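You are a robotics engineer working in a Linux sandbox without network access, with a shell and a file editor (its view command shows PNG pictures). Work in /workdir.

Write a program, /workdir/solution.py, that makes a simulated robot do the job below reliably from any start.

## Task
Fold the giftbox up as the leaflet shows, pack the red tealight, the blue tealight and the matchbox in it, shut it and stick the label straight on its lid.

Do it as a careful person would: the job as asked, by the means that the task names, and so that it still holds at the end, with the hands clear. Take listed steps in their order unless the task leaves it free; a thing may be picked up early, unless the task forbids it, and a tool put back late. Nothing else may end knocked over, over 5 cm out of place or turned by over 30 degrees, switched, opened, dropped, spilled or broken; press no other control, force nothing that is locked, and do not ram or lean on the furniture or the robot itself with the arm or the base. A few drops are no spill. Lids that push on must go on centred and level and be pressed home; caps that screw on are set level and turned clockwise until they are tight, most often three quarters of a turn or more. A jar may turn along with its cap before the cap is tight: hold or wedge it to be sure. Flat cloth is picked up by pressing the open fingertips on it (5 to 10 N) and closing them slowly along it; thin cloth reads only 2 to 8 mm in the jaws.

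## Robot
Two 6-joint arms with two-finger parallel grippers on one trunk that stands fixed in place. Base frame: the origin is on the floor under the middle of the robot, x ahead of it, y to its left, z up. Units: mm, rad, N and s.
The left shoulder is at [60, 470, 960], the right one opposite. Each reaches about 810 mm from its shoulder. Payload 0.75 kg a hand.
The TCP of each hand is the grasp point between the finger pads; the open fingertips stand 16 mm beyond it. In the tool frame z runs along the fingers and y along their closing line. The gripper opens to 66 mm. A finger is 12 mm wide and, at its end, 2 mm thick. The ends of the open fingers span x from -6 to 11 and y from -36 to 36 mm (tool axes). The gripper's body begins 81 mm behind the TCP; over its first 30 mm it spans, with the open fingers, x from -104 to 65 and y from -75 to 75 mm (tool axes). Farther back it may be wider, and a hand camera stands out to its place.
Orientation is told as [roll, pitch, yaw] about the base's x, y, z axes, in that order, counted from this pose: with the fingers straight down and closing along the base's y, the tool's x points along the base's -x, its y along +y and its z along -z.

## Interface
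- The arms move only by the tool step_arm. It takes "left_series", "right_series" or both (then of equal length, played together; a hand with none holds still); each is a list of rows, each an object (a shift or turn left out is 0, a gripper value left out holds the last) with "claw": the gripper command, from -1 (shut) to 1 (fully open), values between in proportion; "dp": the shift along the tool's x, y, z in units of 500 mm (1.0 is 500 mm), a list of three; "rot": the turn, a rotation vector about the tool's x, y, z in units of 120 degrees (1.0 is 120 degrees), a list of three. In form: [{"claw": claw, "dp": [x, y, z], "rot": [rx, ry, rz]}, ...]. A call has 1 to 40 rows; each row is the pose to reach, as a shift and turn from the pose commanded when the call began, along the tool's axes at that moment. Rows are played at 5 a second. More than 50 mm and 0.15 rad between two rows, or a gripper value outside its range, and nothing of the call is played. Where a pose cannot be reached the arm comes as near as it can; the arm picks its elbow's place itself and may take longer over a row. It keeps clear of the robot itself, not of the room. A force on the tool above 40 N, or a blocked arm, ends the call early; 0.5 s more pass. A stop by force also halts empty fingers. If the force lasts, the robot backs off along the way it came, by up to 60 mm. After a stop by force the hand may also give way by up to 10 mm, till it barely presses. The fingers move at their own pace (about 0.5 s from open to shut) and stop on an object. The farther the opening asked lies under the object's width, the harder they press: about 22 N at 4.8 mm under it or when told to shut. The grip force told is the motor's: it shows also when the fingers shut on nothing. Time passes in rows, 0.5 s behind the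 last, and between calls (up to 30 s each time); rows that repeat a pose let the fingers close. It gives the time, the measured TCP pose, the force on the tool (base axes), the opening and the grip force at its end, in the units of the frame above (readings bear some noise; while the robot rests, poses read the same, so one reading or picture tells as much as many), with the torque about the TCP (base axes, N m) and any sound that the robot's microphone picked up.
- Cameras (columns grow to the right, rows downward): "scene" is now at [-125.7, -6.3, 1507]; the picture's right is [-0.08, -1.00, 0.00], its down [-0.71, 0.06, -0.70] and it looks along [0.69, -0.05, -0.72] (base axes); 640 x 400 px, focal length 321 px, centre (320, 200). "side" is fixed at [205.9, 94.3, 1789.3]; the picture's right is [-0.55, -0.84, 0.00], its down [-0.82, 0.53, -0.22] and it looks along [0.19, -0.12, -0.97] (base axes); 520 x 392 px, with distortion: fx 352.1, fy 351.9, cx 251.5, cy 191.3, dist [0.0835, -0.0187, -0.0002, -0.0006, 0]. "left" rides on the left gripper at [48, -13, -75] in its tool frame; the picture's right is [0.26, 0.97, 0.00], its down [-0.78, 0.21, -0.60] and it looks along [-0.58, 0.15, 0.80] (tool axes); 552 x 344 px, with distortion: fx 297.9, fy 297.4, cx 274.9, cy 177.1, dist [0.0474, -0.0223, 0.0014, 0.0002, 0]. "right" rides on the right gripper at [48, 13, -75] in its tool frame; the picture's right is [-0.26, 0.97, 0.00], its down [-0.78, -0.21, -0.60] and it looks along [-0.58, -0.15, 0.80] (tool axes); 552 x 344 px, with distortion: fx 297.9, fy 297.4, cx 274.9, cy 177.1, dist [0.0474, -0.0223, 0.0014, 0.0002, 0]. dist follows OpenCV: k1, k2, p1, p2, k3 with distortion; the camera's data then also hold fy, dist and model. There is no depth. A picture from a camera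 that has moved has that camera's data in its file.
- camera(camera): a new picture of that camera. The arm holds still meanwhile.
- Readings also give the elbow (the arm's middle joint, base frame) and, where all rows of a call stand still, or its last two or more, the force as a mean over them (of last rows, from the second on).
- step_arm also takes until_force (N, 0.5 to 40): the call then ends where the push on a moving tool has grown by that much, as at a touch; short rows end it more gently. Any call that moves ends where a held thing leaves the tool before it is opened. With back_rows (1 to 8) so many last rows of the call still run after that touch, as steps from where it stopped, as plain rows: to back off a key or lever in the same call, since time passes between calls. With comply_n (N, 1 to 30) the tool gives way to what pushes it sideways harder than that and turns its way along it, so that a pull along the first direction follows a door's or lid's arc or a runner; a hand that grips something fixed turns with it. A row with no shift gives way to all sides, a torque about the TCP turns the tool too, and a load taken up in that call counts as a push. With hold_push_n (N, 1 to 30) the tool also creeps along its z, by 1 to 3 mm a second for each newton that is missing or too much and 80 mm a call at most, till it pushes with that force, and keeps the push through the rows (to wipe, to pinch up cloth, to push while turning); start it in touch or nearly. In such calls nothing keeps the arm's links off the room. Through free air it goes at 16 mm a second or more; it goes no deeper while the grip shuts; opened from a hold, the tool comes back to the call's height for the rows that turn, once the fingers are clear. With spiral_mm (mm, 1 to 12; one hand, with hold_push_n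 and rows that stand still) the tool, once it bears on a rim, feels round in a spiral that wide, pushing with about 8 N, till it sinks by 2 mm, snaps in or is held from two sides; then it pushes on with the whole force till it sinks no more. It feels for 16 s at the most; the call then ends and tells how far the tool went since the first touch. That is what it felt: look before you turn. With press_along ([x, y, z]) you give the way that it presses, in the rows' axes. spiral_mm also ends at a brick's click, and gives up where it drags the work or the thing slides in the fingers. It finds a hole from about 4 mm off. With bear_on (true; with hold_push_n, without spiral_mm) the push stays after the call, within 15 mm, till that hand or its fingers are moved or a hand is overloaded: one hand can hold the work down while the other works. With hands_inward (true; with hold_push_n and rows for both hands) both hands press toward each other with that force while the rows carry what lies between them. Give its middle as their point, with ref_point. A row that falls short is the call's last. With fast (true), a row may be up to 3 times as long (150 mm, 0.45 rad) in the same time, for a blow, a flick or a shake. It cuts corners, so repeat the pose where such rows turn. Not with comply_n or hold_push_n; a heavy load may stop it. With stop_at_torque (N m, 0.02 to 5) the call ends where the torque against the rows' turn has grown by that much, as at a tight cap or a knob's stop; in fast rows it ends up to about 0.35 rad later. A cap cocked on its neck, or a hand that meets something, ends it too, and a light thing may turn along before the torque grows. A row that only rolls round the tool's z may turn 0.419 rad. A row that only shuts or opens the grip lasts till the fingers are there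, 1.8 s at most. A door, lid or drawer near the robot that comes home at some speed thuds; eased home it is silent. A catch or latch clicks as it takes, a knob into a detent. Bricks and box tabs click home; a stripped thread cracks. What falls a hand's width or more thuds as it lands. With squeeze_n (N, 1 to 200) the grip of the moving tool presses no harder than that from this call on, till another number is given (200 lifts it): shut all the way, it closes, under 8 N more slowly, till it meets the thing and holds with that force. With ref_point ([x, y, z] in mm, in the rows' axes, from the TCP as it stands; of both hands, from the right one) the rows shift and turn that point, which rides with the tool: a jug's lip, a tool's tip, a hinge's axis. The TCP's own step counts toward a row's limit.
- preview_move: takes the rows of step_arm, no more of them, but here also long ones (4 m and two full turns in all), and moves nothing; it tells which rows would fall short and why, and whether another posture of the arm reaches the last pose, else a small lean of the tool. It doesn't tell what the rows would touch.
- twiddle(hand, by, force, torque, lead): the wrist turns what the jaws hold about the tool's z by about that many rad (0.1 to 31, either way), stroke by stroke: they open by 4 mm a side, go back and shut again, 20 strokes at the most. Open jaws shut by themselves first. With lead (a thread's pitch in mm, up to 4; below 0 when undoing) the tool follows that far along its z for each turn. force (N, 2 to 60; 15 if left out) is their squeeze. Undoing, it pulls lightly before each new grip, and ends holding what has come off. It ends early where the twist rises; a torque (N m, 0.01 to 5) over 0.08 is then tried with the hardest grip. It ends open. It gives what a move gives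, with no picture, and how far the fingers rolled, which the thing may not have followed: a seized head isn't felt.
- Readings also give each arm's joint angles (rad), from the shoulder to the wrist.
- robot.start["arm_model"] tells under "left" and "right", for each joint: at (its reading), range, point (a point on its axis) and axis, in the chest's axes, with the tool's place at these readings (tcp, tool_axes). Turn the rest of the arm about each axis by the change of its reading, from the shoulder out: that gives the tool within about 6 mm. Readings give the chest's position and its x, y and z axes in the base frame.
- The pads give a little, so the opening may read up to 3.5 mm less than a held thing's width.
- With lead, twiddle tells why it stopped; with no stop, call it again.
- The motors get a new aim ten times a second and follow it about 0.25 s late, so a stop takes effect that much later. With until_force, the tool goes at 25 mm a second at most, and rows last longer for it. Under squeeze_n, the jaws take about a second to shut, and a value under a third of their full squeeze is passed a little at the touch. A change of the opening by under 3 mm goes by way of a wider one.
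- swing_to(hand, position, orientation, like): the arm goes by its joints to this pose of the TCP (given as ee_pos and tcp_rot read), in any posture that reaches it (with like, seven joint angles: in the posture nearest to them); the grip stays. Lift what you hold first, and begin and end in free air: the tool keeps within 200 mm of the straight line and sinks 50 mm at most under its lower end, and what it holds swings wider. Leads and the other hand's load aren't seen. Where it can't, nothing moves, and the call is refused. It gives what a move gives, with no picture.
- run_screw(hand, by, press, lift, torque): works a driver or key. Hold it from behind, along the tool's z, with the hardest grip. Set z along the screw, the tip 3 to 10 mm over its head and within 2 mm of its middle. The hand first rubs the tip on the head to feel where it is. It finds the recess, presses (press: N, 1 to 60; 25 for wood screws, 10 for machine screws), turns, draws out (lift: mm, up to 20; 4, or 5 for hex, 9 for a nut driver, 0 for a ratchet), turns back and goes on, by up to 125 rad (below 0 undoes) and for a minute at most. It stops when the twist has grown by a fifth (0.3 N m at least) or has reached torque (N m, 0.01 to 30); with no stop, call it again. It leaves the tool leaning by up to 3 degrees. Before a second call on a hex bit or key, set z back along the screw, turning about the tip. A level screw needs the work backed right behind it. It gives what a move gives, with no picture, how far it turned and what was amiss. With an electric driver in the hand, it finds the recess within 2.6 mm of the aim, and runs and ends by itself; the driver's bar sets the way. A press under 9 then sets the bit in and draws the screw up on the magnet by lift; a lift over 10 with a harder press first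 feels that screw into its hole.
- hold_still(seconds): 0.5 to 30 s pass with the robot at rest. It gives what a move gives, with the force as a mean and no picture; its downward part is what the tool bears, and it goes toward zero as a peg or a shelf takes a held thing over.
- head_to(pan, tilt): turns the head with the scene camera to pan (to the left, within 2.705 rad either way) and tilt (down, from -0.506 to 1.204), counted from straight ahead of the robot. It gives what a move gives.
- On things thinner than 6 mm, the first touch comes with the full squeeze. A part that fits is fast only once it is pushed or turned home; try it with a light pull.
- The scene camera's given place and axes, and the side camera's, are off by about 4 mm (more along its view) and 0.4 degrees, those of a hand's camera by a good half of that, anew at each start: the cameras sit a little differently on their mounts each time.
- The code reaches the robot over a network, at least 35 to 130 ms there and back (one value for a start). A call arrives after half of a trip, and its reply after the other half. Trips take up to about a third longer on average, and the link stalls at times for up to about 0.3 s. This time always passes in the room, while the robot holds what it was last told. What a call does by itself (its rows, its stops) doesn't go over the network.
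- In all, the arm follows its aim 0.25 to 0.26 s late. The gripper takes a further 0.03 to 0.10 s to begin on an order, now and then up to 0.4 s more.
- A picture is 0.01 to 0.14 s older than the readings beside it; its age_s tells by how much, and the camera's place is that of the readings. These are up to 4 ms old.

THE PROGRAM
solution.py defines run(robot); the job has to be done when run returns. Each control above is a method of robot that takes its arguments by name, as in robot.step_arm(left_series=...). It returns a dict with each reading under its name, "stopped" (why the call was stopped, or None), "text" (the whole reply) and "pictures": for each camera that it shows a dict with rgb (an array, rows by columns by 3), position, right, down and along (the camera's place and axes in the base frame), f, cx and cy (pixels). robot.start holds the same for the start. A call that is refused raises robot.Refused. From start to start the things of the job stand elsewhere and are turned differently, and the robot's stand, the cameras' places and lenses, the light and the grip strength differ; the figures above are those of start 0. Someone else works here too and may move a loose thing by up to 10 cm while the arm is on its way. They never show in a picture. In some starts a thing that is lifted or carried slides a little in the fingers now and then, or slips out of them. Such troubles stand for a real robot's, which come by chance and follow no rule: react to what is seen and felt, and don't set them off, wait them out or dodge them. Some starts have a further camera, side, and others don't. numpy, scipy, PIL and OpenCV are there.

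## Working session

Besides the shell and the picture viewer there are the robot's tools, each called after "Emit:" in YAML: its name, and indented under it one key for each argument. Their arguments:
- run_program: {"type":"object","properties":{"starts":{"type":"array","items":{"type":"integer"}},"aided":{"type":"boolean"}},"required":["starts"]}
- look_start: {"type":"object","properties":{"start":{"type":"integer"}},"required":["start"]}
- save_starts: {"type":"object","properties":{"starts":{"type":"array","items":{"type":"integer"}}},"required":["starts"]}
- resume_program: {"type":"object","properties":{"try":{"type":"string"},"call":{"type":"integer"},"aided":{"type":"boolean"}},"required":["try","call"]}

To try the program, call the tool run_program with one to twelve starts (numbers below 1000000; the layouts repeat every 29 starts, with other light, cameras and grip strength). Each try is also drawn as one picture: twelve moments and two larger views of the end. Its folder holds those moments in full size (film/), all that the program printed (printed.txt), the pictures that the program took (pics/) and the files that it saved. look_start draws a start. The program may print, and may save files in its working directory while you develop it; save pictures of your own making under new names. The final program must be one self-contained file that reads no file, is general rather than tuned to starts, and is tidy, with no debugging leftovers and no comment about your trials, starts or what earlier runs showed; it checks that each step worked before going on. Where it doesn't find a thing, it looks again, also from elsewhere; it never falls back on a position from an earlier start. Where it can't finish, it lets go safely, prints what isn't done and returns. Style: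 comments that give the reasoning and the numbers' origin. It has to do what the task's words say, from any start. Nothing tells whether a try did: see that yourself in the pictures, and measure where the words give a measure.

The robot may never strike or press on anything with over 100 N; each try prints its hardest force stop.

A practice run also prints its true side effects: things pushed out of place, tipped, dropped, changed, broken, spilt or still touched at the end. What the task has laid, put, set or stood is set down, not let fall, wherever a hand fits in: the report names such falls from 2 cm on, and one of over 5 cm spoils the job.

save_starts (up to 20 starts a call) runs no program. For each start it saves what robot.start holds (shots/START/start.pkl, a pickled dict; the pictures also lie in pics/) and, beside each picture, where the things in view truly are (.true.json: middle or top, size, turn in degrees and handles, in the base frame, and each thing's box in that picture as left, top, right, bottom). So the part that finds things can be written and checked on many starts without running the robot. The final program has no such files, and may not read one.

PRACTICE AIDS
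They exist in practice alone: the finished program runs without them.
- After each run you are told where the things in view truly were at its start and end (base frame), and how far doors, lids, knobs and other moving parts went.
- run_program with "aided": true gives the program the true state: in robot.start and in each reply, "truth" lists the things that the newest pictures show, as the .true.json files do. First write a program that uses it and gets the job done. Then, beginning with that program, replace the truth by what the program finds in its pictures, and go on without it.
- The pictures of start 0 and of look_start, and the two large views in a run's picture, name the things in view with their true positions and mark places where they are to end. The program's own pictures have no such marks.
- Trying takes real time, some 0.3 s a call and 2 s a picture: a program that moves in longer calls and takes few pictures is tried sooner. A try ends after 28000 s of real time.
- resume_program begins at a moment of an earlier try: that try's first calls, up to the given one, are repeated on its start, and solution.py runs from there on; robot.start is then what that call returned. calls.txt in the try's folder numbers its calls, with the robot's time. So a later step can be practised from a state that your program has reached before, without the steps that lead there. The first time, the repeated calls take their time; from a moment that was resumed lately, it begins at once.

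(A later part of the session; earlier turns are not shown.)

```bash
cd /workdir/dev; cat p6_things.py
```

```text
# ---------------------------------------------------------------- the small things

RED, BLUE, MATCHBOX, LABEL = "red tealight", "blue tealight", "matchbox", "label"
TABLE = MAT - 8                          # the board is 8 mm thick
FEEDER = 75.0                            # height of the label on its feeder
# Sizes and print (mm) are measured in the pictures. A print is a line that runs 3 mm within the rim,
# and some patches (middle, half size, darkness): the flower and the words.
SIZES = {RED: (55, 55, 22), BLUE: (55, 55, 22), MATCHBOX: (36, 53, 16), LABEL: (75, 62, 0)}
PRINTS = {MATCHBOX: ((6.5, 0, 4.5, 4.5, 0.8), (-7.5, 0, 3, 20.5, 1)),
          LABEL: ((0, -18, 4.5, 4.5, 0.8), (0, 7.5, 24, 3.5, 1), (0, -6, 24, 1.3, 0.6))}


class Thing:
    """`place` is the middle of its underside and its yaw."""

    def __init__(self, name, place):
        self.name, self.place = name, np.array(place, float)
        self.round = name not in PRINTS
        self.width, self.length, self.height = SIZES[name]
        self.opening = min(66, self.width + 18)
        angles = np.arange(0, 360, 10) * DEG
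        x, y = self.width / 2, self.length / 2
        self.outline = x * np.c_[np.cos(angles), np.sin(angles)] if self.round else along_outline(both_sides([(x, -y), (x, y)]), 4)

    @property
    def frame(self):
        return frame(rz(self.place[3]), self.place[:3])

    def jaw_yaws(self):
        return np.arange(0, 360, 15) * DEG if self.round else self.place[3] + np.array([0, np.pi])

    def grip(self, lean):
        """The tool's pose in the thing's axes, with the pads at half its height."""
        R = orient(*lean)
        return frame(R, [0, 0, self.height / 2] - R @ (TIP - [0, 0, 3]))

    def shell(self):
        return apply(self.frame, np.vstack([np.c_[share * self.outline, np.full(len(self.outline), z)] for share, z in
                                            ((1, 2), (1, self.height / 2), (1, self.height), (0.5, self.height))]))

    def likeness(self, view):
        """How much each pixel has the colour of the thing's top. The tealights' sides are dark."""
        if self.name == RED:
            return ramp(view.magenta, 0.55, 1.0) * ramp(view.rgb[..., 0], 90, 140)
        if self.name == BLUE:
            return ramp(view.warmth, -0.2, -0.45) * ramp(view.rgb[..., 2], 90, 140)
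        return view.pale

    def pattern(self, yaw, cell):
        """Seen from above: the top, a band round it, and the print's darkness."""
        half = int((np.hypot(self.width, self.length) / 2 + 6) / cell)
        steps = np.arange(-4 * half - 1.5, 4 * half + 2) * cell / 4
        x, y = np.moveaxis(np.dstack(np.meshgrid(steps, steps, indexing="ij")) @ rz(yaw)[:2, :2], 2, 0)
        beyond = (np.hypot(x, y) - self.width / 2 if self.round
                  else np.maximum(np.abs(x) - self.width / 2, np.abs(y) - self.length / 2))
        ink = 0.8 * (np.abs(beyond + 3) < 0.4)
        for a, b, across, along, darkness in PRINTS.get(self.name, ()):
            ink += darkness * ((np.abs(x - a) < across) & (np.abs(y - b) < along))
        return [cv2.resize(layer.astype(np.float32), None, fx=0.25, fy=0.25, interpolation=cv2.INTER_AREA)
                for layer in (beyond < 0, (beyond > 0) & (beyond < 6), beyond < -1.5, ink)]

    def seek(self, view, plane, reach, cell, yaws, allowed=None):
        """Slide the top's pattern over a plane, up to `reach` from its origin: (score, frame of the top).

        The right colour with another one round it scores 1. In cells finer than 3 mm the print
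        adds up to 1 more; it alone tells the matchbox from the white table.
        """
        yaws = [0] if self.round else yaws
        patterns = [self.pattern(yaw, cell) for yaw in yaws]
        rim = len(patterns[0][0]) // 2
        steps = np.arange(-int(reach / cell) - rim, int(reach / cell) + rim + 1) * cell
        points = apply(plane, np.stack(np.meshgrid(steps, steps, [0], indexing="ij"), -1)[:, :, 0])
        uv, points = view.project(points), points[rim:-rim, rim:-rim]
        like = sample(self.likeness(view).astype(np.float32), uv)
        dark = cv2.GaussianBlur(sample(5 - np.log(view.rgb[..., 1] + 3), uv), (0, 0), 0.8)
        barred, best = 0 if allowed is None else 9 * ~allowed(points), (-np.inf, None)
        for yaw, (top, band, inner, ink) in zip(yaws, patterns):
            scores = cv2.matchTemplate(like, top / top.sum() - 0.5 * band / band.sum(), cv2.TM_CCORR) - barred
            if not self.round and cell < 3:
                inner, ink = inner / inner.sum(), cv2.GaussianBlur(ink, (0, 0), 0.8)
                ink -= (ink * inner).sum()
                both, mean, square = [cv2.matchTemplate(image, weights, cv2.TM_CCORR) for image, weights in
                                      ((dark, inner * ink), (dark, inner), (dark * dark, inner))]
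                scores += both / np.sqrt((np.abs(square - mean ** 2) + 0.03 ** 2) * (inner * ink * ink).sum())
            if scores.max() > best[0]:
                best = scores.max(), frame(plane[:3, :3] @ rz(yaw), points.reshape(-1, 3)[scores.argmax()])
        return best

    def spot(self, view, plane, reach, turned=180):
        """The frame of the top as a hand's camera shows it, or None. `turned` is how far it may have turned."""
        _, top = self.seek(view, plane, reach, 2, np.arange(-turned, turned + 1, 15) * DEG)
        score, top = self.seek(view, top, 5, 1, np.arange(-10, 11, 2) * DEG)
        self.score = score
        return top if score > (0.55 if self.round else 0.95) else None


class Label(Thing):
    """The label may also be tilted: `nudge` is the shift and turn of its plane from `base`."""

    def __init__(self, base):
        super().__init__(LABEL, np.zeros(4))
        self.base, self.nudge = base, np.zeros(6)

    @property
    def frame(self):
        return self.base @ frame(turn(self.nudge[3:]), self.nudge[:3])

    def poses(self):
        return self.frame[None]

    def match(self, view, reach):
        point = np.c_[self.outline, np.zeros(len(self.outline))]
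        uv = view.project(apply(self.frame, point))
        normal = (np.roll(uv, -1, 0) - np.roll(uv, 1, 0)) @ [[0, 1], [-1, 0]]
        normal *= (np.sign(((uv - uv.mean(0)) * normal).sum(1)) / np.linalg.norm(normal, axis=1))[:, None]
        way = view.find_edges(uv, normal, reach, lambda at: (at(view.pale, -2.5) > 0.6) & (at(view.pale, 3, 1) < 0.4), 1)
        planes, all_of = view.sight_planes(uv + np.nan_to_num(way)[:, None] * normal, normal), np.ones(len(uv))
        return Match(view, np.zeros(len(uv), int), point, planes, 3.0 * np.isfinite(way), 3 * all_of)

    def find(self, views, reach, tilt):
        """Seek it up to `reach` mm aside and with a `tilt` of about so many degrees. Returns whether it is there."""
        top = self.spot(views[0], self.frame, reach, 30)
        if top is None:
            return False
        self.base, self.nudge = top, np.zeros(6)
        spread = np.r_[6, 6, 4, np.array([tilt, tilt, 4]) * DEG]
        return agreement(self, fit(self, views, [(self.nudge, np.zeros(6), spread)], (14, 8, 5, 3))) > 0.3


class Board:
    """The green board, and the free spots on it and on the table left of it."""

    def __init__(self, view):
        cell = 6
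        x, y = np.arange(150, 800, cell), np.arange(-650, 650, cell)
        green = ndimage.binary_opening(from_above(view, view.mat, MAT, x, y) > 0.5, np.ones((4, 4)))
        corners = cv2.boxPoints(cv2.minAreaRect((np.argwhere(green) * cell + [x[0], y[0]]).astype(np.float32)))
        self.sides, self.low, self.high = ConvexHull(corners).equations, corners.min(0), corners.max(0)
        points = np.dstack(np.meshgrid(x, y, indexing="ij"))
        level = (self.beyond(points) < 12) | (from_above(view, view.pale, TABLE, x, y) > 0.5)
        spots = points[ndimage.distance_transform_edt(level) * cell > 40]
        # A thing stands firmly 32 mm from an edge. The table reaches some 110 mm beyond the board.
        self.spots = spots[(np.abs(self.beyond(spots)) > 32) & (spots[:, 1] > 0)
                           & (spots > self.low + 32).all(1) & (spots < self.high + [-32, 66]).all(1)]

    def beyond(self, points):
        return (points[..., :2] @ self.sides[:, :2].T + self.sides[:, 2]).max(-1)

    def height(self, point):
        """Of the middle of a thing's underside; one that lies across the board's edge is tilted."""
        return np.interp(self.beyond(point), [-3, 25], [MAT, TABLE])


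def find_feeder(view):
    """The label is the one white patch with a black top beside it, 75 mm over the board."""
    def on_black(points):
        black = ((view.rgb.max(2) < 135) & (np.abs(view.magenta) < 0.22)).astype(np.float32)
        return ndimage.uniform_filter(sample(black, view.project(points + [60, 0, 0])), 13) > 0.7

    label = Label(frame(AHEAD, (430, -350, MAT + FEEDER)))
    score, label.base = label.seek(view, label.base, 240, 3, np.arange(-30, 31, 6) * DEG, on_black)
    label.score = score
    return label if score > 0.6 else None
```

```bash
cd /workdir/dev; cat p7_room.py p8_hands.py
```

```text
# ---------------------------------------------------------------- keeping clear of things

DECK = np.array([180.0, 833.0])          # x and z of the front edge of the robot's own platform
LEAFLET_X = 720.0                        # the leaflet stands beyond this
FOREARM_RADIUS = 42.0
LOAD = Convex(block((-28, 36), (-30, 30), (-5, 28)))      # what a carried thing takes up, in tool axes


def shell(xs, ys, zs, step=12.0):
    """Points all over a block's faces."""
    axes = [np.linspace(a, b, int((b - a) / step) + 2) for a, b in (xs, ys, zs)]
    points = np.stack(np.meshgrid(*axes), -1).reshape(-1, 3)
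    return points[((points == points.min(0)) | (points == points.max(0))).any(1)]


BODY_SHELL = {hand: np.vstack([shell(*zip(part.corners.min(0), part.corners.max(0)), 20) for part in BODY[hand]])
              for hand in HANDS}
FINGER_SHELL = np.vstack([np.linspace(FINGER.corners[k], FINGER.corners[n], 6)
                          for k, n in ((0, 4), (1, 5), (2, 6), (3, 7), (4, 8), (5, 10), (6, 12), (7, 14))])


def hand_shell(hand, opening):
    finger = FINGER_SHELL + [0, opening / 2, 0]
    return np.vstack([finger, finger * [1, -1, 1], BODY_SHELL[hand]])


def segment_distance(points, a, b):
    share = np.clip((points - a) @ (b - a) / ((b - a) @ (b - a)), 0, 1)
    return np.linalg.norm(points - a - share[:, None] * (b - a), axis=1)


def strain(arm, T):
    """0 if the arm takes the pose with ease; grows as it nears a limit, to 1 at the limit and on."""
    q = arm.reading_for(T)
    short = np.linalg.norm(arm.pose_at(q)[:3, 3] - T[:3, 3])
    # A straight wrist (joint 5 at 0) or a stretched elbow (joint 3 at 0.2) makes the joints race.
    margins = np.r_[q - JOINT_MIN, JOINT_MAX - q, q[4] - 0.12, q[2] - 0.2, 2.4 - abs(q[3])]
    return max(0, 1 - (margins.min() - 0.08) / 0.15) + max(0, short - 1)


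class Room:
    """What a hand could run into: the box, the things on the table, the robot's platform, the other arm."""

    def __init__(self, arms):
        self.arms = arms
        self.box = None
        self.solids = {}                 # name: points on its surface
        self.laden = set()               # the hands that carry something

    def lift(self, hand, thing):
        self.solids.pop(thing.name, None)
        self.laden.add(hand)

    def put(self, hand, thing, F):
        thing.place[:] = *F[:3, 3], np.arctan2(F[1, 0], F[0, 0])
        self.solids[thing.name] = thing.shell()
        self.laden.discard(hand)

    def obstacles(self, hand, box=True, other=True, without=()):
        clouds = [points for name, points in self.solids.items() if name not in without]
        if box and self.box is not None:
            clouds += [apply(pose, PANEL_POINTS[name][::2]) for name, pose in zip(NAMES, self.box.poses())
                       if name not in without]
        if other:
            arm = self.arms[LEFT if hand == RIGHT else RIGHT]
            clouds.append(apply(arm.goal, hand_shell(arm.hand, 33 * (arm.claw + 1))))
            elbow, wrist, axes, _ = links(arm.hand, joints_for(arm.hand, arm.goal))
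            ring = FOREARM_RADIUS * np.array([turn(axes[3] * k * np.pi / 4) @ axes[2] for k in range(8)])
            clouds.append((np.linspace(elbow, wrist + 30 * unit(wrist - elbow), 14)[:, None] + ring).reshape(-1, 3))
        return np.vstack(clouds + [np.zeros((1, 3))]).astype(np.float32)

    def gap(self, hand, T, opening, obstacles, ground=True):
        """The least distance (mm) of hand and forearm from the obstacles and the fixed surroundings."""
        local = ((obstacles - T[:3, 3]) @ T[:3, :3]).astype(np.float32)
        near = local[(np.abs(local - [-20, 0, -100]) < [135, 120, 160]).all(1)]
        gaps = [40.0]
        if len(near):
            gaps += [finger_distance(near, opening).min(), body_distance(hand, near).min()]
            if hand in self.laden:
                gaps.append(LOAD.distance(near).min())
        elbow, wrist, _, _ = links(hand, joints_for(hand, T))
        gaps.append(segment_distance(obstacles, elbow, wrist).min() - FOREARM_RADIUS)
        outside = hand_shell(hand, opening)
        points = apply(T, outside)
        gaps += [LEAFLET_X - points[:, 0].max(), (points[0 if ground else len(FINGER_SHELL) * 2:, 2] - MAT).min()]
        # The robot minds its platform by its readings, the hand meets it by its true pose.
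        read = apply(forward(hand, self.arms[hand].reading_for(T)), outside)
        gaps.append(np.max(np.vstack([points, read])[:, ::2] - DECK, axis=1).min() - 10)
        return min(gaps)

    def route(self, hand, goal, claw, obstacles, margin=18.0):
        """Poses from where the hand is to the goal: away, across by the joints while the jaws go to `claw`, and in."""
        arm = self.arms[hand]

        def cost(poses, claw=max(claw, arm.claw)):
            opening = 33 * (claw + 1)
            gaps = np.array([self.gap(hand, T, opening, obstacles) for T in poses])
            return (np.maximum(0, margin - gaps) ** 2).sum() + 300 * np.maximum(0, 2 - gaps).sum()

        def exits(T, claw):
            found = []
            outward, up = np.array([0, -MIRROR[hand], 0]), np.array([0, 0, 1])
            for way in (0 * up, 40 * up, 90 * up, 160 * up, -50 * T[:3, 2], 70 * outward, 70 * outward + 60 * up,
                        -70 * T[:3, 2] + 70 * up, 130 * outward + 120 * up):
                count = int(np.linalg.norm(way) / 12) + 1
                poses = [shifted(T, way * k / count) for k in range(count + 1)]
                if not way.any() or strain(arm, poses[-1]) < 1:
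                    found.append((cost(poses[1:], claw) * way.any() + 0.3 * np.linalg.norm(way), poses))
            return found

        def across(A, B):
            a, b = arm.reading_for(A), arm.reading_for(B)
            count = int(np.abs(b - a) @ [500, 450, 350, 150, 200, 80] / 25) + 2
            return [A] + [arm.pose_at(q) for q in np.linspace(a, b, count + 1)[1:-1]] + [B]

        direct = across(arm.goal, goal)
        if cost(direct[1:-1]) == 0:
            return direct
        best, entries = (np.inf, None), exits(goal, claw)
        for ends, away, back in sorted(((a[0] + b[0], a[1], b[1]) for a in exits(arm.goal, arm.claw) for b in entries),
                                       key=lambda choice: choice[0]):
            if ends >= best[0]:
                break
            middle = across(away[-1], back[-1])
            total = ends + cost(middle[1:-1]) + 2 * len(middle)
            if total < best[0]:
                best = (total, [away[-1]] + middle[1:-1] + [back[-1], goal])
        return best[1]


# ---------------------------------------------------------------- moving about and looking

class Unfinished(Exception):
    """The job cannot go on."""


def side_hand(side):
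    return RIGHT if side > 0 else LEFT


def mirrored(lean, side):
    """Leans are written for the right hand on the box's right side."""
    return np.array([side * lean[0], lean[1], side * lean[2]], float)


AT_REST = (330, 360, MAT + 190), (15, 0, 20)        # fingertips (x, outward, z) and lean of an idle hand

# Fingertips (from the middle of the blank) and leans for calibrating: from high up to low down,
# with the turns of the wrist that the folding needs.
CALIBRATION = [((90, -30, 150), (10, 15, 0)), ((150, 0, 110), (10, 0, 85)), ((110, 50, 70), (15, 5, 170)),
               ((100, 0, 50), (35, 5, 130)), ((90, 20, 50), (38, 12, 70)), ((110, -20, 45), (35, 10, 0)),
               ((120, 0, 45), (5, -18, -45)), ((150, -70, 50), (-8, 22, 25))]


# To check the box, a hand looks at its side of it from above and from outside. With the target at
# IN_VIEW (tool axes), most of the box shows beyond or between the open fingers.
IN_VIEW = (-62, 0, 175)
VIEW_LEANS = ((12, -40, 180), (20, -5, 90))
LOW, HIGH = (105, 10, 25), (85, 20, 95)  # targets in box axes: the tray, the upright lid


class Worker(Rig):
    """The robot, with what it knows of the room."""

    def __init__(self, robot):
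        super().__init__(robot)
        self.room = Room(self.arms)
        self.head_error = np.zeros(6)
        self.things = {}
        self.pinning = {}                # hand: the pose at which it holds the box down

    @property
    def box(self):
        return self.room.box

    def travel(self, hand, T, claw=None, speed=180, without=(), carrying=False):
        """Through free air to T; the jaws go to `claw` once the hand has drawn away."""
        arm = self.arms[hand]
        claw = arm.claw if claw is None else claw
        q = arm.reading_for(T)
        if (q < JOINT_MIN).any() or (q > JOINT_MAX).any() or np.linalg.norm(arm.pose_at(q) - T) > 2:
            raise Mishap("out of reach")
        self.unpin(hand)
        keys = self.room.route(hand, T, claw, self.room.obstacles(hand, without=without))
        if arm.adrift:
            self.move({hand: [keys[0]]})
            self.swing(hand, keys[0])
        paths = [(arm.goal, arm.claw, np.zeros(3))]
        # Thin the keys out to rows of even pace.
        dense = [blend(A, B, (k + 1) / n) for A, B in zip([arm.goal] + keys, keys)
                 for n in [rows_between(A, B, 20)] for k in range(n)]
        away = rows_between(arm.goal, keys[0], 20)
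        for k, (pose, after) in enumerate(zip(dense, dense[1:] + [None])):
            if after is None or rows_between(paths[-1][0], after, speed) > 1 or k == away - 1:
                paths.append((pose, claw if k >= away else arm.claw, np.zeros(3)))
        self.play({hand: paths[1:]}, free=True, carrying=carrying)
        if arm.adrift:
            self.swing(hand, T)

    def unpin(self, hand):
        if self.pinning.pop(hand, None) is not None:
            T = self.arms[hand].goal
            self.move({hand: [T, shifted(T, [0, 0, 18])]}, 60)

    def attempt(self, step, *arguments):
        try:
            step(*arguments)
        except Mishap as mishap:
            self.note("MISHAP", step.__name__, mishap)
            self.draw_back()

    def draw_back(self):
        """A working hand lets go of the card and leaves along its fingers."""
        for hand, arm in self.arms.items():
            if hand not in self.pinning and self.room.gap(hand, arm.goal, 66, self.room.obstacles(hand)) < 20:
                claw = arm.claw if hand in self.room.laden else claw_for(min(66, arm.opening + 14))
                out = shifted(arm.goal, -35 * arm.goal[:3, 2])
                with contextlib.suppress(Mishap):
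                    self.move({hand: [(arm.goal, claw)] * 3 + [out, shifted(out, [0, 0, 25])]}, 50)

    def rest(self, hand, aside=0):
        (x, y, z), lean = AT_REST
        side = MIRROR[hand]
        self.travel(hand, frame(AHEAD, (x, -side * (y + aside), z)) @ tip_at((0, 0, 0), mirrored(lean, side)), 1)

    def eased(self, hand, T, margin):
        """T, drawn toward the shoulder until it is in easy reach and raised until it is clear."""
        obstacles = self.room.obstacles(hand)
        for _ in range(25):
            if strain(self.arms[hand], T) > 0.3:
                T = shifted(T, 12 * unit((shoulder(hand) - T[:3, 3]) * [1, 1, 0]))
            elif self.room.gap(hand, T, 66, obstacles) < margin:
                T = shifted(T, [0, 0, 10])
        return T

    def view(self, camera):
        picture = self.call("camera", camera=camera)["pictures"][camera]
        if camera in HANDS:
            return hand_view(self.arms[camera], picture)
        given = camera_pose(picture)
        return View(picture, lambda: given @ frame(turn(self.head_error[:3]), self.head_error[3:]))

    def observe(self, side, target):
        """Pictures of one side of the box: the scene camera's, then two by that side's hand."""
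        hand, views = side_hand(side), []
        poses = [self.box.frame @ frame(R, np.multiply(target, [side, 1, 1]) - R @ IN_VIEW)
                 for R in (orient(*mirrored(lean, side)) for lean in VIEW_LEANS)]
        for T in poses:
            self.travel(hand, self.eased(hand, T, 25), 1, 230)
            views.append(self.view(hand))
        return [self.view("scene")] + views

    def look(self, side, target=LOW, doubtful=()):
        locate(self.box, self.observe(side, target), doubtful)

    def glance(self, *hands):
        """A look from where the hands are."""
        locate(self.box, [self.view(camera) for camera in ("scene",) + hands])

    def calibrate(self, hand):
        """Learn the arm's errors from how the flat blank shows in its camera. Returns whether that worked."""
        arm, side, views = self.arms[hand], MIRROR[hand], []
        middle = frame(AHEAD, apply(self.box.frame, MIDDLE))
        with arm.relearning():
            arm.error[:] = 0
        for n, ((x, y, z), lean) in enumerate(CALIBRATION):
            T = middle @ tip_at((side * x, y, z), mirrored(lean, side))
            self.travel(hand, self.eased(hand, T, 35 if n < 2 else 20), 1)
            views.append(self.view(hand))
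            with arm.relearning():
                matches = fit(self.box, views, [(arm.error, 0 * arm.SPREAD, arm.SPREAD)],
                              (70, 50, 35, 25, 15, 8, 4) if n < 2 else (25, 12, 6, 4))
            self.note("cal", hand, n, "%.2f %.2f" % (agreement(self.box, matches[-1:]), agreement(self.box, matches)))
            # The hand goes low from the third pose on, which is safe only if the pictures agree so far.
            if n and agreement(self.box, matches) < 0.6:
                return False
        return True

    def note(self, *words):
        pass
```

```bash
cd /workdir/dev; cat pa_pack.py pb_shut.py pc_label.py
```

```text
# ---------------------------------------------------------------- packing

SLOTS = {MATCHBOX: 0, RED: -57, BLUE: 57}        # box X; this leaves a finger's room between the things
PACK_LEAN = (0, -21, 180)                # the hand's cameras then clear the lid, and the fingers the front wall
OTHER_LEANS = (PACK_LEAN, (0, 0, 0), (0, -21, 0))


class Packer(Folder):
    """The left hand moves the things, which all lie on its side."""

    def freedom(self, thing, T, obstacles):
        """How much room (mm) the left hand has to come down to T; the joints' limits count likewise."""
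        poses = [shifted(T, [0, 0, up]) for up in (0, 25, 70)]
        ease = 20 - 20 * max(strain(self.arms[LEFT], pose) for pose in poses)
        return ease if ease < 0 else min([ease] + [self.room.gap(LEFT, pose, thing.opening, obstacles, False) for pose in poses])

    def best_grip(self, thing, leans):
        """(freedom, yaw, lean). Among free grips, the one that turns the wrist least on the way to the box."""
        arm, obstacles = self.arms[LEFT], self.room.obstacles(LEFT, without=[thing.name])
        at_box, found = arm.reading_for(self.box.frame @ thing.grip(leans[0])), []
        for lean in leans:
            for yaw in thing.jaw_yaws():
                T = frame(rz(yaw), thing.place[:3]) @ thing.grip(lean)
                free = self.freedom(thing, T, obstacles)
                found.append((min(free, 14) - np.abs(arm.reading_for(T) - at_box)[3:].sum(), free, yaw, lean))
        return max(found)[1:]

    def pick(self, thing, leans):
        """Returns the grip. The thing may be moved at any time, so it is looked at twice on the way down."""
        free, yaw, lean = self.best_grip(thing, leans)
        grip, F = thing.grip(lean), frame(rz(yaw), thing.place[:3])
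        for height, leeway in ((65, 25), (thing.height + 8, 3)):
            self.travel(LEFT, shifted(F @ grip, [0, 0, height]), claw_for(thing.opening), without=[thing.name] * (height < 65))
            if not self.look_at(thing) or np.linalg.norm(thing.place[:2] - F[:2, 3]) > leeway:
                raise Mishap(f"the {thing.name} has moved")
            F = frame(rz(max(thing.jaw_yaws(), key=lambda other: np.cos(other - yaw))), thing.place[:3])
        T = F @ grip
        self.move({LEFT: [shifted(T, [0, 0, thing.height])]}, 50, free=True)
        self.settle(LEFT, 1.5)
        self.move({LEFT: [T]}, 50)
        self.move({LEFT: [(T, claw_for(thing.width - 8))] * 6})
        self.note("gripped", thing.name, "free %.0f" % free)
        if not self.holds(thing):
            raise Mishap(f"the {thing.name} is not between the pads")
        self.room.lift(LEFT, thing)
        self.taken_from, self.grip = F, grip
        self.move({LEFT: [shifted(T, [0, 0, 25])]}, 70, carrying=True)
        return grip

    def holds(self, thing):
        """The pads give by about 2 mm; empty jaws close on to the 8 mm less that were asked."""
        return abs(self.arms[LEFT].opening - (thing.width - 2)) < 3.5

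    def set_down(self, thing, F, grip, over):
        """Set the held thing down at the frame F, coming from `over` mm above it."""
        self.travel(LEFT, shifted(F @ grip, [0, 0, over]), speed=140, carrying=True)
        T = F @ self.look_at_load(thing, grip)
        self.move({LEFT: [shifted(T, [0, 0, over])]}, 60, free=True, carrying=True)
        self.settle(LEFT, 1.5)
        self.note("over")
        self.move({LEFT: [shifted(T, [0, 0, 8])]}, 60, carrying=True)
        self.move({LEFT: [T, T]}, 20, carrying=True)
        self.note("down")
        self.move({LEFT: [(T, claw_for(thing.width + 5))] * 4})
        self.room.put(LEFT, thing, F)
        self.move({LEFT: [shifted(T, -25 * T[:3, 2]), shifted(T, [0, 0, over - 20] - 25 * T[:3, 2])]}, 60)

    def handle(self, thing, done, step, *arguments):
        """Repeat a step until the thing is seen where it should be. It may slip, or be moved meanwhile."""
        for _ in range(6):
            if done():
                return
            self.attempt(step, thing, *arguments)
            if LEFT in self.room.laden and self.holds(thing):
                self.attempt(self.set_down, thing, self.taken_from, self.grip, 25)
            self.room.laden.discard(LEFT)
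            self.find(thing)
        if not done():
            raise Unfinished(f"the {thing.name} could not be moved")

    def find(self, thing):
        self.travel(LEFT, self.eased(LEFT, frame(AHEAD, thing.place[:3]) @ shifted(thing.grip(PACK_LEAN), [0, 0, 90]), 15), 1)
        if not self.look_at(thing):
            self.rest(LEFT, 190)
            self.find_things(self.view("scene"))

    def set_aside(self, thing, leeway):
        """To a free spot on the board where `leeway` is not negative, turned so that it can be packed later."""
        grip = self.pick(thing, OTHER_LEANS)
        apart = np.min([np.linalg.norm(self.board - other.place[:2], axis=1)
                        for other in self.things.values() if other is not thing], 0)
        worth = np.minimum(np.minimum(leeway(self.board), apart - 75), 10)
        worth -= 0.02 * np.linalg.norm(self.board - thing.place[:2], axis=1)
        obstacles, held = self.room.obstacles(LEFT), self.arms[LEFT].goal @ inverse(grip)
        best = (-np.inf, None)
        for k in np.argsort(-worth)[:150:3]:
            for by in (0, 40, -40, 80, -80):
                F = frame(rz(by * DEG) @ held[:3, :3], [*self.board[k], MAT])
                if worth[k] - abs(by) / 40 > best[0]:
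                    later = max(self.freedom(thing, F @ frame(rz(half)) @ thing.grip(PACK_LEAN), obstacles) for half in (0, np.pi))
                    short = 12 - min(self.freedom(thing, F @ grip, obstacles), later, 12)
                    best = max(best, (worth[k] - abs(by) / 40 - 3 * short, F), key=lambda choice: choice[0])
        self.set_down(thing, best[1], grip, 35)
        self.note("parked", thing.name, thing.place[:2], leeway(thing.place[None, :2]), "%.0f" % best[0])

    def clear_away(self, places, turning):
        """Things are set aside that lie where the blank will be, or the left hand beside it."""
        def leeway(points):
            x, y = np.array([(points - place[:2]) @ rz(place[2])[:2, :2] for place in places]).transpose(2, 0, 1)
            # How far the hand reaches beside the lid and beside the left flap, plus a thing's radius.
            beside = np.minimum(-235 - x, np.maximum(-280 - x, np.abs(y) - 90)).min(0)
            round_middle = np.linalg.norm(points - apply(self.box.frame, MIDDLE)[:2], axis=1) - 275
            return np.minimum(beside, round_middle) if turning else beside

        for thing in self.things.values():
            self.handle(thing, lambda: leeway(thing.place[None, :2])[0] > -5, self.set_aside, leeway)

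    def packed(self, thing):
        x, y, z = apply(inverse(self.box.frame), thing.place[:3])
        return abs(x) < 100 and abs(y) < 40 and z < 20

    def pack(self, thing):
        if self.best_grip(thing, [PACK_LEAN])[0] < 3:
            self.set_aside(thing, lambda points: points[:, 1] - self.box.place[1] - 190)
        self.glance(RIGHT)
        grip = self.pick(thing, [PACK_LEAN])
        self.set_down(thing, self.box.frame @ frame(p=(SLOTS[thing.name], 2, CARD)), grip, RIM + 12)


# ---------------------------------------------------------------- shutting the lid

def lid_spots(lid, tuck):
    """Where (Y, Z) the fingertips touch the outside of the lid and of the tuck, on both sides of their crease."""
    poses = panel_poses({"back": 90, "lid": lid, "tuck": tuck})
    return apply(poses["lid"], [0, 160, 0])[1:], apply(poses["tuck"], [0, 204, 0])[1:]


class Closer(Packer):
    def shut(self, side):
        """One finger swings the lid, the other bends the tuck in so that it passes inside the front wall."""
        hand = side_hand(side)
        self.hold_rim(side)

        def jaws(lid, rear, front, share=1):
            y, z = rear - front
            R = rx(np.arctan2(z, y)) @ orient(side * 10, 0, side * 90)
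            # The lid's crease takes 3 N to break and 1.8 N from then on.
            push = np.interp(lid, [0, 8, 22, 35], [0, 3, 3, 1.8]) * np.array([0, -np.cos(lid * DEG), -np.sin(lid * DEG)])
            return frame(R, [-side * 15, *(rear + front) / 2] - R @ TIP), np.hypot(y, z), share * push

        def lid_only(lid, lean=0, opening=62):
            rear = lid_spots(lid, 0)[0]
            return jaws(lid, rear, rear - opening * np.array([np.cos(lean * DEG), np.sin(lean * DEG)]))

        def both(lid, tuck):
            return jaws(lid, *lid_spots(lid, tuck), 0.55)

        start, tuck = min(self.box["lid"], 45) - 5, self.box["tuck"]
        self.approach(hand, *lid_only(start)[:2], [0, 0, 45])
        self.do(hand, [lid_only(lid) for lid in arc(start, 48, 5)], 50)
        self.box["lid"] = 48
        self.glance(hand)
        self.do(hand, [both(49, angle) for angle in arc(tuck - 12, 119)], 30)
        self.note("tuck bent")
        self.do(hand, [both(56, 120), both(63, 120), both(70, 117), both(77, 112)], 25)
        self.note("tuck in")
        self.do(hand, [lid_only(78, 28, 40), lid_only(80, 10, 52)], 30)
        self.note("let go")
        self.do(hand, [lid_only(lid, 10, 52) for lid in (84, 90)], 20)
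        self.note("down")
        self.do(hand, [lid_only(90, 10, 52)[:2] + ([0, 0, -force],) for force in (5, 10, 10, 10, 0)])
        self.note("pressed")
        self.withdraw(hand, [0, 0, 50], speed=30)
        self.box["lid"] = self.box["tuck"] = 90


# ---------------------------------------------------------------- the label
# Label axes: from its middle, X along its length to the right, Y away from the robot.

LABEL_SPOT = np.array([20.0, 1.0, 47.5])  # box axes; the leaflet shows the label a little right of the lid's middle
PINCH = np.array([26.0, -18.0, 0.0])     # in the right front corner, which stands out over the feeder's lip
FOLD_LINE = np.array([12.5, 0.0, 0.0])   # the label bends here when that end is raised


def label_grip(roll=0, pitch=0):
    """Jaws that reach in from the right and close across the label, in label axes."""
    R = ry(-roll * DEG) @ rx(-pitch * DEG) @ rz(67 * DEG) @ np.array([[-1, 0, 0], [0, 0, 1], [0, 1, 0.0]])
    return frame(R, PINCH - R @ TIP)


def end_raised(angle, about=FOLD_LINE):
    R = ry(-angle * DEG)
    return frame(R, about - R @ about)


class Labeller(Closer):
    def label_views(self):
        """From two sides, with the wrist much as it will be for the pinch, so that its errors cancel."""
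        views = []
        for roll, pitch, way in ((25, 55, [25, -15, 60]), (10, 40, [20, -25, 30])):
            self.travel(RIGHT, self.label.frame @ shifted(label_grip(roll, pitch), way), 1)
            views.append(self.view(RIGHT))
        return views

    def peel(self):
        """Pulled, the label takes its feeder along. It comes off when one end is rolled up."""
        self.look_at_label()
        L, grip = self.label.frame, shifted(label_grip(0, 14), [0, 0, 0.8])
        start = end_raised(8, PINCH) @ grip
        self.travel(RIGHT, L @ shifted(start, [12, -35, 12]), claw_for(20))
        self.move({RIGHT: [L @ shifted(start, [4, -18, 0])]}, 80, free=True)
        self.settle(RIGHT)
        self.note("before")
        self.move({RIGHT: [L @ start]}, 40)
        self.move({RIGHT: [(L @ start, claw_for(opening)) for opening in (10, 5, 0, 0, 0, 0, 0, 0, 0)]})
        self.note("pinched")
        self.move({RIGHT: [L @ shifted(end_raised(roll) @ grip, [0, 0, roll / 5]) for roll in (8, 12, 16, 20, 20)]}, 15)
        self.note("rolled")
        self.move({RIGHT: [L @ shifted(end_raised(15) @ grip, [0, 0, 14]), L @ shifted(end_raised(15) @ grip, [0, 0, 45])]}, 30)
        self.note("up")

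    def stick(self):
        """The far end lands first. The left hand then holds the label down while the right one slides out."""
        F = self.box.frame @ frame(p=LABEL_SPOT)
        tilt = 28

        def laid(slope, up=0):
            # The left edge stays in its place while the free 50 mm of the label sink to this slope.
            rise = np.array([50 * (np.cos(slope * DEG) - 1), 0, 50 * np.sin(slope * DEG) + up])
            return F @ shifted(end_raised(tilt) @ label_grip(), rise)

        def presser(x, z, opening, force=0):
            return tip_at(LABEL_SPOT + [x, 0, z], (-20, 0, -90)), opening, [0, 0, -force]

        self.travel(LEFT, self.box.frame @ presser(-45, 60, 66)[0], 1)
        self.move({RIGHT: [laid(32, 25)]}, 100)
        self.move({RIGHT: [laid(32, 10)]}, 40, free=True)
        self.settle(RIGHT)
        self.note("hover")
        self.look_at_held()
        self.move({RIGHT: [laid(32, 2), laid(28), laid(21)]}, 15)
        self.note("landed")
        self.move({RIGHT: [laid(14), laid(7), laid(1)]}, 20)
        self.note("laid")
        self.do(LEFT, [presser(-22, 10, 38), presser(-22, 2, 38), presser(-22, 1, 38, 8), presser(-22, 1, 38, 8),
                       presser(-22, 8, 38), presser(-2, 8, 38), presser(-2, 1, 38), presser(-2, 1, 38, 10)], 40)
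        self.note("held")
        T = shifted(laid(1), [0, 0, 2])
        self.move({RIGHT: [(T, claw_for(5))] * 5})
        self.note("opened")
        self.move({RIGHT: [shifted(T, -25 * T[:3, 2])]}, 15)
        self.note("slid")
        self.move({RIGHT: [shifted(T, [0, 0, 30] - 70 * T[:3, 2])]}, 80)
        self.note("out")
        for x, opening in ((24, 38), (24, 0), (0, 0), (-24, 0)):
            self.withdraw(LEFT, [0, 0, 12], speed=40)
            self.do(LEFT, [presser(x, 12, opening)] * 3 + [presser(x, 2, opening)] + [presser(x, 1, opening, 10)] * 3, 40)
        self.withdraw(LEFT, [0, 0, 15], [-20, 0, 60])
        self.note("rubbed")
```

```bash
cd /workdir/dev; sed -n 1,260p p9_fold.py
```

```text
# ---------------------------------------------------------------- folding the tray

def arc(start, end, step=8):
    """Angles from after `start` up to `end`."""
    return np.linspace(start, end, int(abs(end - start) / step) + 2)[1:]


def flap_angles(side, outer, bend, share=0.8):
    """A side flap with its outer wall at `outer`; `share` of the `bend` after it is in the top crease."""
    top = min(share * bend, 90)
    return {("outer", side): outer, ("top", side): top, ("inner", side): bend - top}


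def flap_pose(side, outer, bend, share=0.8):
    return panel_poses(flap_angles(side, outer, bend, share))["inner", side]


def jaws_at(side, point, lean, skew=0, spin=0, width=0, finger=0, depth=0):
    """The pose for jaws that close across a side wall.

    The hand leans outward by `lean` and toward the front by `skew`. `point` (outward, Y, Z) is
    taken by the lower corner of the outer (1) or inner (-1) finger's pad, `depth` from its end.
    """
    R = ry(side * lean * DEG) @ rx(skew * DEG) @ orient(0, 0, side * spin)
    corner = -np.sign(R[2, 0]) * min(4.7, abs(skew))
    on_pad = TIP + [corner, finger * np.sign(side * R[0, 1]) * width / 2, -depth]
    return frame(R, np.multiply(point, [side, 1, 1]) - R @ on_pad)


def flap_end(side, outer, bend, share=0.8):
    """How far out and how high the end of a side flap is."""
    x, _, z = apply(flap_pose(side, outer, bend, share), [side * 215, 0, 0])
    return side * x, z


def flap_grip(side, outer, bend, skew, y, spin=0, out=0):
    """The pose that pinches a flap's inner wall in its middle, or lies `out` mm short of that."""
    P = flap_pose(side, outer, bend)
    R = ry(side * (90 - outer - bend) * DEG) @ rx(skew * DEG) @ orient(0, 0, spin)
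    return frame(R, apply(P, [side * 192, y, CARD / 2]) - R @ [4.5, 0, 12 + out])


def rolled(angle, y, T, lift=0):
    """T turned about the crease that runs along X at y, and lifted off the table a little."""
    pivot, R = np.array([0, y, CARD / 2]), rx(angle * DEG)
    return frame(R, pivot + R @ ([0, 0, lift] - pivot)) @ T


class Stroke:
    """A finger that pushes a panel round a crease.

    `spot` is where it touches, on the flat blank, and `leans` tells the hand's lean at some angles;
    a lean may be followed by how far the finger has slid from the spot by then, inward and toward
    the front. The leans are those that keep the hand farthest from the box, the table and the
    joints' limits.
    """

    def __init__(self, side, crease, panel, spot, leans, opening=0, finger=0, face=-1):
        self.side, self.hand = side, side_hand(side)
        self.crease, self.panel, self.spot, self.leans = crease, panel, (side * spot[0], spot[1]), leans
        self.opening, self.finger, self.face = opening, side * finger, face

    def key(self, box, angle, off=0, push=0):
        P = panel_poses({**box.angles, self.crease: angle})[self.panel]
        *lean, inward, forward = np.r_[lean_at(self.leans, angle), 0, 0][:5]
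        spot = (self.spot[0] - self.side * inward, self.spot[1] - forward)
        T = touch(P, self.panel, spot, mirrored(lean, self.side), self.opening, self.finger, self.face)
        return shifted(T, self.face * off * P[:3, 2]), self.opening, -self.face * push * P[:3, 2]


# Edges of the flat blank by which it can be pushed round anticlockwise: a point and the way outward.
PUSHED_EDGES = (((196, -42, 0), (0, -1, 0)), ((100, -93, 0), (0, -1, 0)), ((-155.5, -66, 0), (-1, 0, 0)),
                ((-196, 42, 0), (0, 1, 0)), ((-75, 225, 0), (0, 1, 0)), ((104, 200, 0), (1, 0, 0)))
# For each long wall: the skew and Y of the grip on the flap, where and with what lean the wall is held
# down, how far and how long the rest is tilted, and how far the crease then springs back.
TILTS = {"front": (-15, 15, (50, -75), (5, -10, 0), 52, 8, 28),
         "back": (42, -15, (85, 78), (37, 10, 10), -62, 15, -36)}
FRONT_STROKE = Stroke(-1, "front", "front", (35, -84),
                      {22: (13, -22, 93), 50: (17, -15, 93), 75: (20, -12, 92), 100: (20, -10, 92)}, 34, 1)
BACK_STROKE = Stroke(-1, "back", "tuck", (88, 195), {
    21: (58, -6, 88, 0, 0), 42: (60, -6, 78, 4, 0), 60: (58, 10, 70, 11, 0), 90: (35, 15, 65, 16, 0),
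    120: (15, 5, 65, 16, 0), 136: (15, 5, 65, 16, 10), 146: (15, 5, 65, 16, 88)})
EAR_LEANS = {"back ear": {15: (38, 14, 0), 35: (40, 2, 0), 52: (42, -9, 0), 70: (36, -10, 0), 90: (15, -12, -5),
                          110: (5, -22, -20), 145: (7, -31, -29)},
             "front ear": {30: (5, 0, 170), 55: (15, 0, 170), 80: (5, -10, 150), 105: (15, -10, 170),
                           130: (5, -10, 185), 150: (5, 0, 170)}}
WING_LEANS = {0: (8, -5, 180), 20: (5, -20, 180), 40: (5, -28, 180), 60: (5, -42, 180), 80: (5, -56, 180),
              100: (5, -68, 180)}


class Folder(Worker):
    """Folds the blank into a tray.

    A crease springs back to about 0.6 of the angle that it was held at, once it has had some
    15 s to set, so whatever is to stand upright by itself is first bent to about 145 degrees.
    """

    def do(self, hand, keys, speed=60, **options):
        """Move through keys in box axes: (pose, opening) or (pose, opening, push)."""
        B = self.box.frame
        return self.move({hand: [(B @ key[0], claw_for(key[1]), B[:3, :3] @ key[2] if key[2:] else None)
                                 for key in keys]}, speed, **options)

    def here(self, hand):
        """The pose that a hand was last sent to, in box axes."""
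        return inverse(self.box.frame) @ self.arms[hand].goal

    def approach(self, hand, T, opening, coming_from):
        """To T (box axes), with the last bit from the given offset, and exactly."""
        self.travel(hand, self.box.frame @ shifted(T, coming_from), claw_for(opening))
        self.do(hand, [(T, opening)], 120, free=True)
        self.settle(hand)

    def withdraw(self, hand, *ways, opening=None, speed=100):
        T, opening = self.here(hand), 33 * (self.arms[hand].claw + 1) if opening is None else opening
        self.do(hand, [(T, opening)] + [(shifted(T, way), opening) for way in ways], speed)

    def wait(self, seconds):
        self.call("hold_still", seconds=seconds)

    def press(self, hand, T, force, opening=0):
        """Hold the card down with the fingertips, unless they are doing so at this pose already."""
        arm, push = self.arms[hand], np.array([0, 0, -force])
        if hand in self.pinning and np.abs(self.pinning[hand] - self.box.frame @ T).max() < 5:
            if arm.adrift:
                self.swing(hand, self.pinning[hand], push)
            return
        self.approach(hand, shifted(T, [0, 0, 6]), opening, [0, 0, 12])
        self.pinning[hand] = self.box.frame @ T
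        self.do(hand, [(T, opening), (T, opening, push)], 30)

    def pin(self, hand, spot, lean, force=25, height=CARD, opening=0):
        """25 N keep the card from sliding under a stroke."""
        self.press(hand, tip_at((*spot, height + 2), mirrored(lean, MIRROR[hand])), force, opening)

    def bring(self, creases, least, step, side, *arguments):
        """Repeat a step until the pictures show the creases' angles to add up to `least`."""
        def short():
            return least - sum(self.box[name] for name in creases)

        for _ in range(3):
            self.attempt(step, side, *arguments)
            self.look(side, HIGH if creases[0] in ("lid", "tuck", ("wing", side)) else LOW, creases)
            self.note("RETRY" if short() > 0 else "ok", step.__name__, side, [round(self.box[name]) for name in creases])
            if short() <= 0:
                return
        if short() > 0.2 * least:
            raise Unfinished(f"the card does not stay folded at {creases}")

    def sweep(self, stroke, start, end, speed=90, push=0):
        self.do(stroke.hand, [stroke.key(self.box, angle, push=push) for angle in arc(start, end, 5)], speed)
        self.box[stroke.crease] = end

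    def set_folds(self, angles):
        for name, angle in angles.items():
            self.box[name] = angle

    def pinch(self, hand, T):
        """Slide the jaws along the card that lies between them to T, and shut them."""
        self.do(hand, [(self.here(hand), 14)] * 3 + [(T, 14)], 100)
        self.settle(hand, 1.5, 2)
        self.do(hand, [(T, 0)] * 3)

    def turn_blank(self, by):
        """Held at its middle, the flat blank is pushed round anticlockwise by an edge on the left hand's side."""
        B = self.box.frame
        centre = apply(B, MIDDLE)

        def bearing(edge):
            # The left hand reaches from 46 to 144 degrees left of ahead, as seen from the middle.
            x, y, _ = apply(B, edge[0]) - centre
            return (np.arctan2(y, x) - 46 * DEG) % (2 * np.pi)

        def square(point, lean):
            return inverse(B) @ frame(AHEAD, point) @ tip_at((0, 0, 0), lean)

        def pusher(angle, off, z=1):
            spot = apply(B, np.add(point, np.multiply(off, outward)) + [0, 0, z])
            return square(centre + rz(angle * DEG) @ (spot - centre), (-21, 0, 0))

        point, outward = edge = min(PUSHED_EDGES, key=bearing)
        by = min(by, 98 * DEG - bearing(edge)) / DEG
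        self.press(RIGHT, square(centre + [0, 0, CARD + 2], (25, 0, 0)), 7)
        self.approach(LEFT, pusher(0, 12, 8), 0, [0, 0, 20])
        self.do(LEFT, [(pusher(0, 12), 0)] + [(pusher(angle, 0), 0, [0, 0, -3]) for angle in (0, *arc(0, by, 5))], 70)
        self.note("turned")
        self.do(LEFT, [(pusher(by, 10), 0), (pusher(by, 12, 30), 0)])

    def drag_blank(self, place):
        """The left flap, bent up and pinched, is the handle by which the blank is moved and tilted."""
        self.pin(RIGHT, (20, 0), (25, 0, 0))
        grip = self.take_flap(-1, -15, 15, 0)
        self.unpin(RIGHT)
        self.box.place[:] = place
        self.do(LEFT, [(grip, 0)], 50)
        self.note("dragged")
        self.release_blank()

    def release_blank(self):
        self.hold_blank()
        self.do(LEFT, [(self.here(LEFT), 66)] * 3)
        self.withdraw(LEFT, [-10, 0, 0], [-10, 0, 50])
        self.set_folds(flap_angles(-1, 0, 42))

    def hold_blank(self):
        """Once its back wall is creased, the blank would tip over onto its lid if it were not held."""
        self.pin(RIGHT, (42, 18), (20, 0, -40))

    def crease_flap(self, side):
        """Bend a flat side flap up at the crease on top of its outer wall.

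        A finger that presses against the flap's end carries it up by friction, and the flap stays
        high enough for the 2 mm fingertip to get under it. Then that finger bends the inner wall
        up while the other holds the outer wall down, so that the right crease breaks.
        """
        hand, inward = side_hand(side), np.array([-side, 0, 0])
        if self.box["back"] < 60:
            y, skew = 0, 0
            self.pin(side_hand(-side), (-side * 20, 0), (25, 0, 0))
        else:
            y, skew = -24, 17            # clear of the upright lid
            self.hold_floor(side)

        def key(x, z, lean, press=0, down=0):
            return jaws_at(side, (x, y, z), lean, width=66, finger=1), 66, press * inward - [0, 0, down]

        self.approach(hand, key(220, 10, 12)[0], 66, [0, 0, 30])
        self.do(hand, [key(220, 1, 12), key(220, 1, 12, 0, 4), key(213, 1, 12, 2, 4), key(213, 1, 12, 6, 3),
                       key(213, 1, 12, 6, 3), key(213, 7, 12, 6), key(213, 7, 12), key(222, 7, 12)], 20)
        self.do(hand, [key(222, 7, 30), key(221, 1, 30), key(220, 1, 30, 0, 3)])
        self.do(hand, [key(208, 1, 30, 2, 3)], 20)
        self.note("under")
        keys = []
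        for outer, bend, depth, width in ((7, 6, 8, 56), (13, 11, 8, 46), (18, 18, 10, 38)):
            x, z = flap_end(side, outer, bend, 0.5)
            keys.append((jaws_at(side, (x, y, z), 30, width=width, finger=1, depth=depth), width))
        self.do(hand, keys, 40)
        self.note("lifted")
        self.do(hand, [(jaws_at(side, (x, y, z), lean, share * skew, width=width, finger=1), width)
                       for x, z, lean, width, share in ((190, 22, 30, 32, 0), (178, 4, 30, 29, 0),
                                                        (174, 2.5, 15, 24, 0.3), (171, 2.5, 0, 20, 1))], 50)
        self.wait(6)
        self.note("creased")
        self.withdraw(hand, [side * 10, -8, 30], [side * 20, -15, 60])
        self.set_folds(flap_angles(side, 0, 40))

    def take_flap(self, side, skew, y, spin):
        """Push a creased flap's inner wall upright and pinch it. Returns the grip."""
        def pad(bend):
            # The pad is too grippy to slide on the flap's end, so it follows the end's arc.
            x, z = flap_end(side, 3, bend)
            width = max(24, x - 150)
            return jaws_at(side, (x, y, z), 3, skew, spin, width, 1, 10), width

        hand, grip = side_hand(side), flap_grip(side, 2, 85, skew, y, spin)
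        self.approach(hand, shifted(pad(24)[0], [side * 4, 0, 0]), pad(24)[1], [0, 0, 45])
        self.do(hand, [pad(angle) for angle in arc(24, 82)], 50)
        self.note("upright")
```

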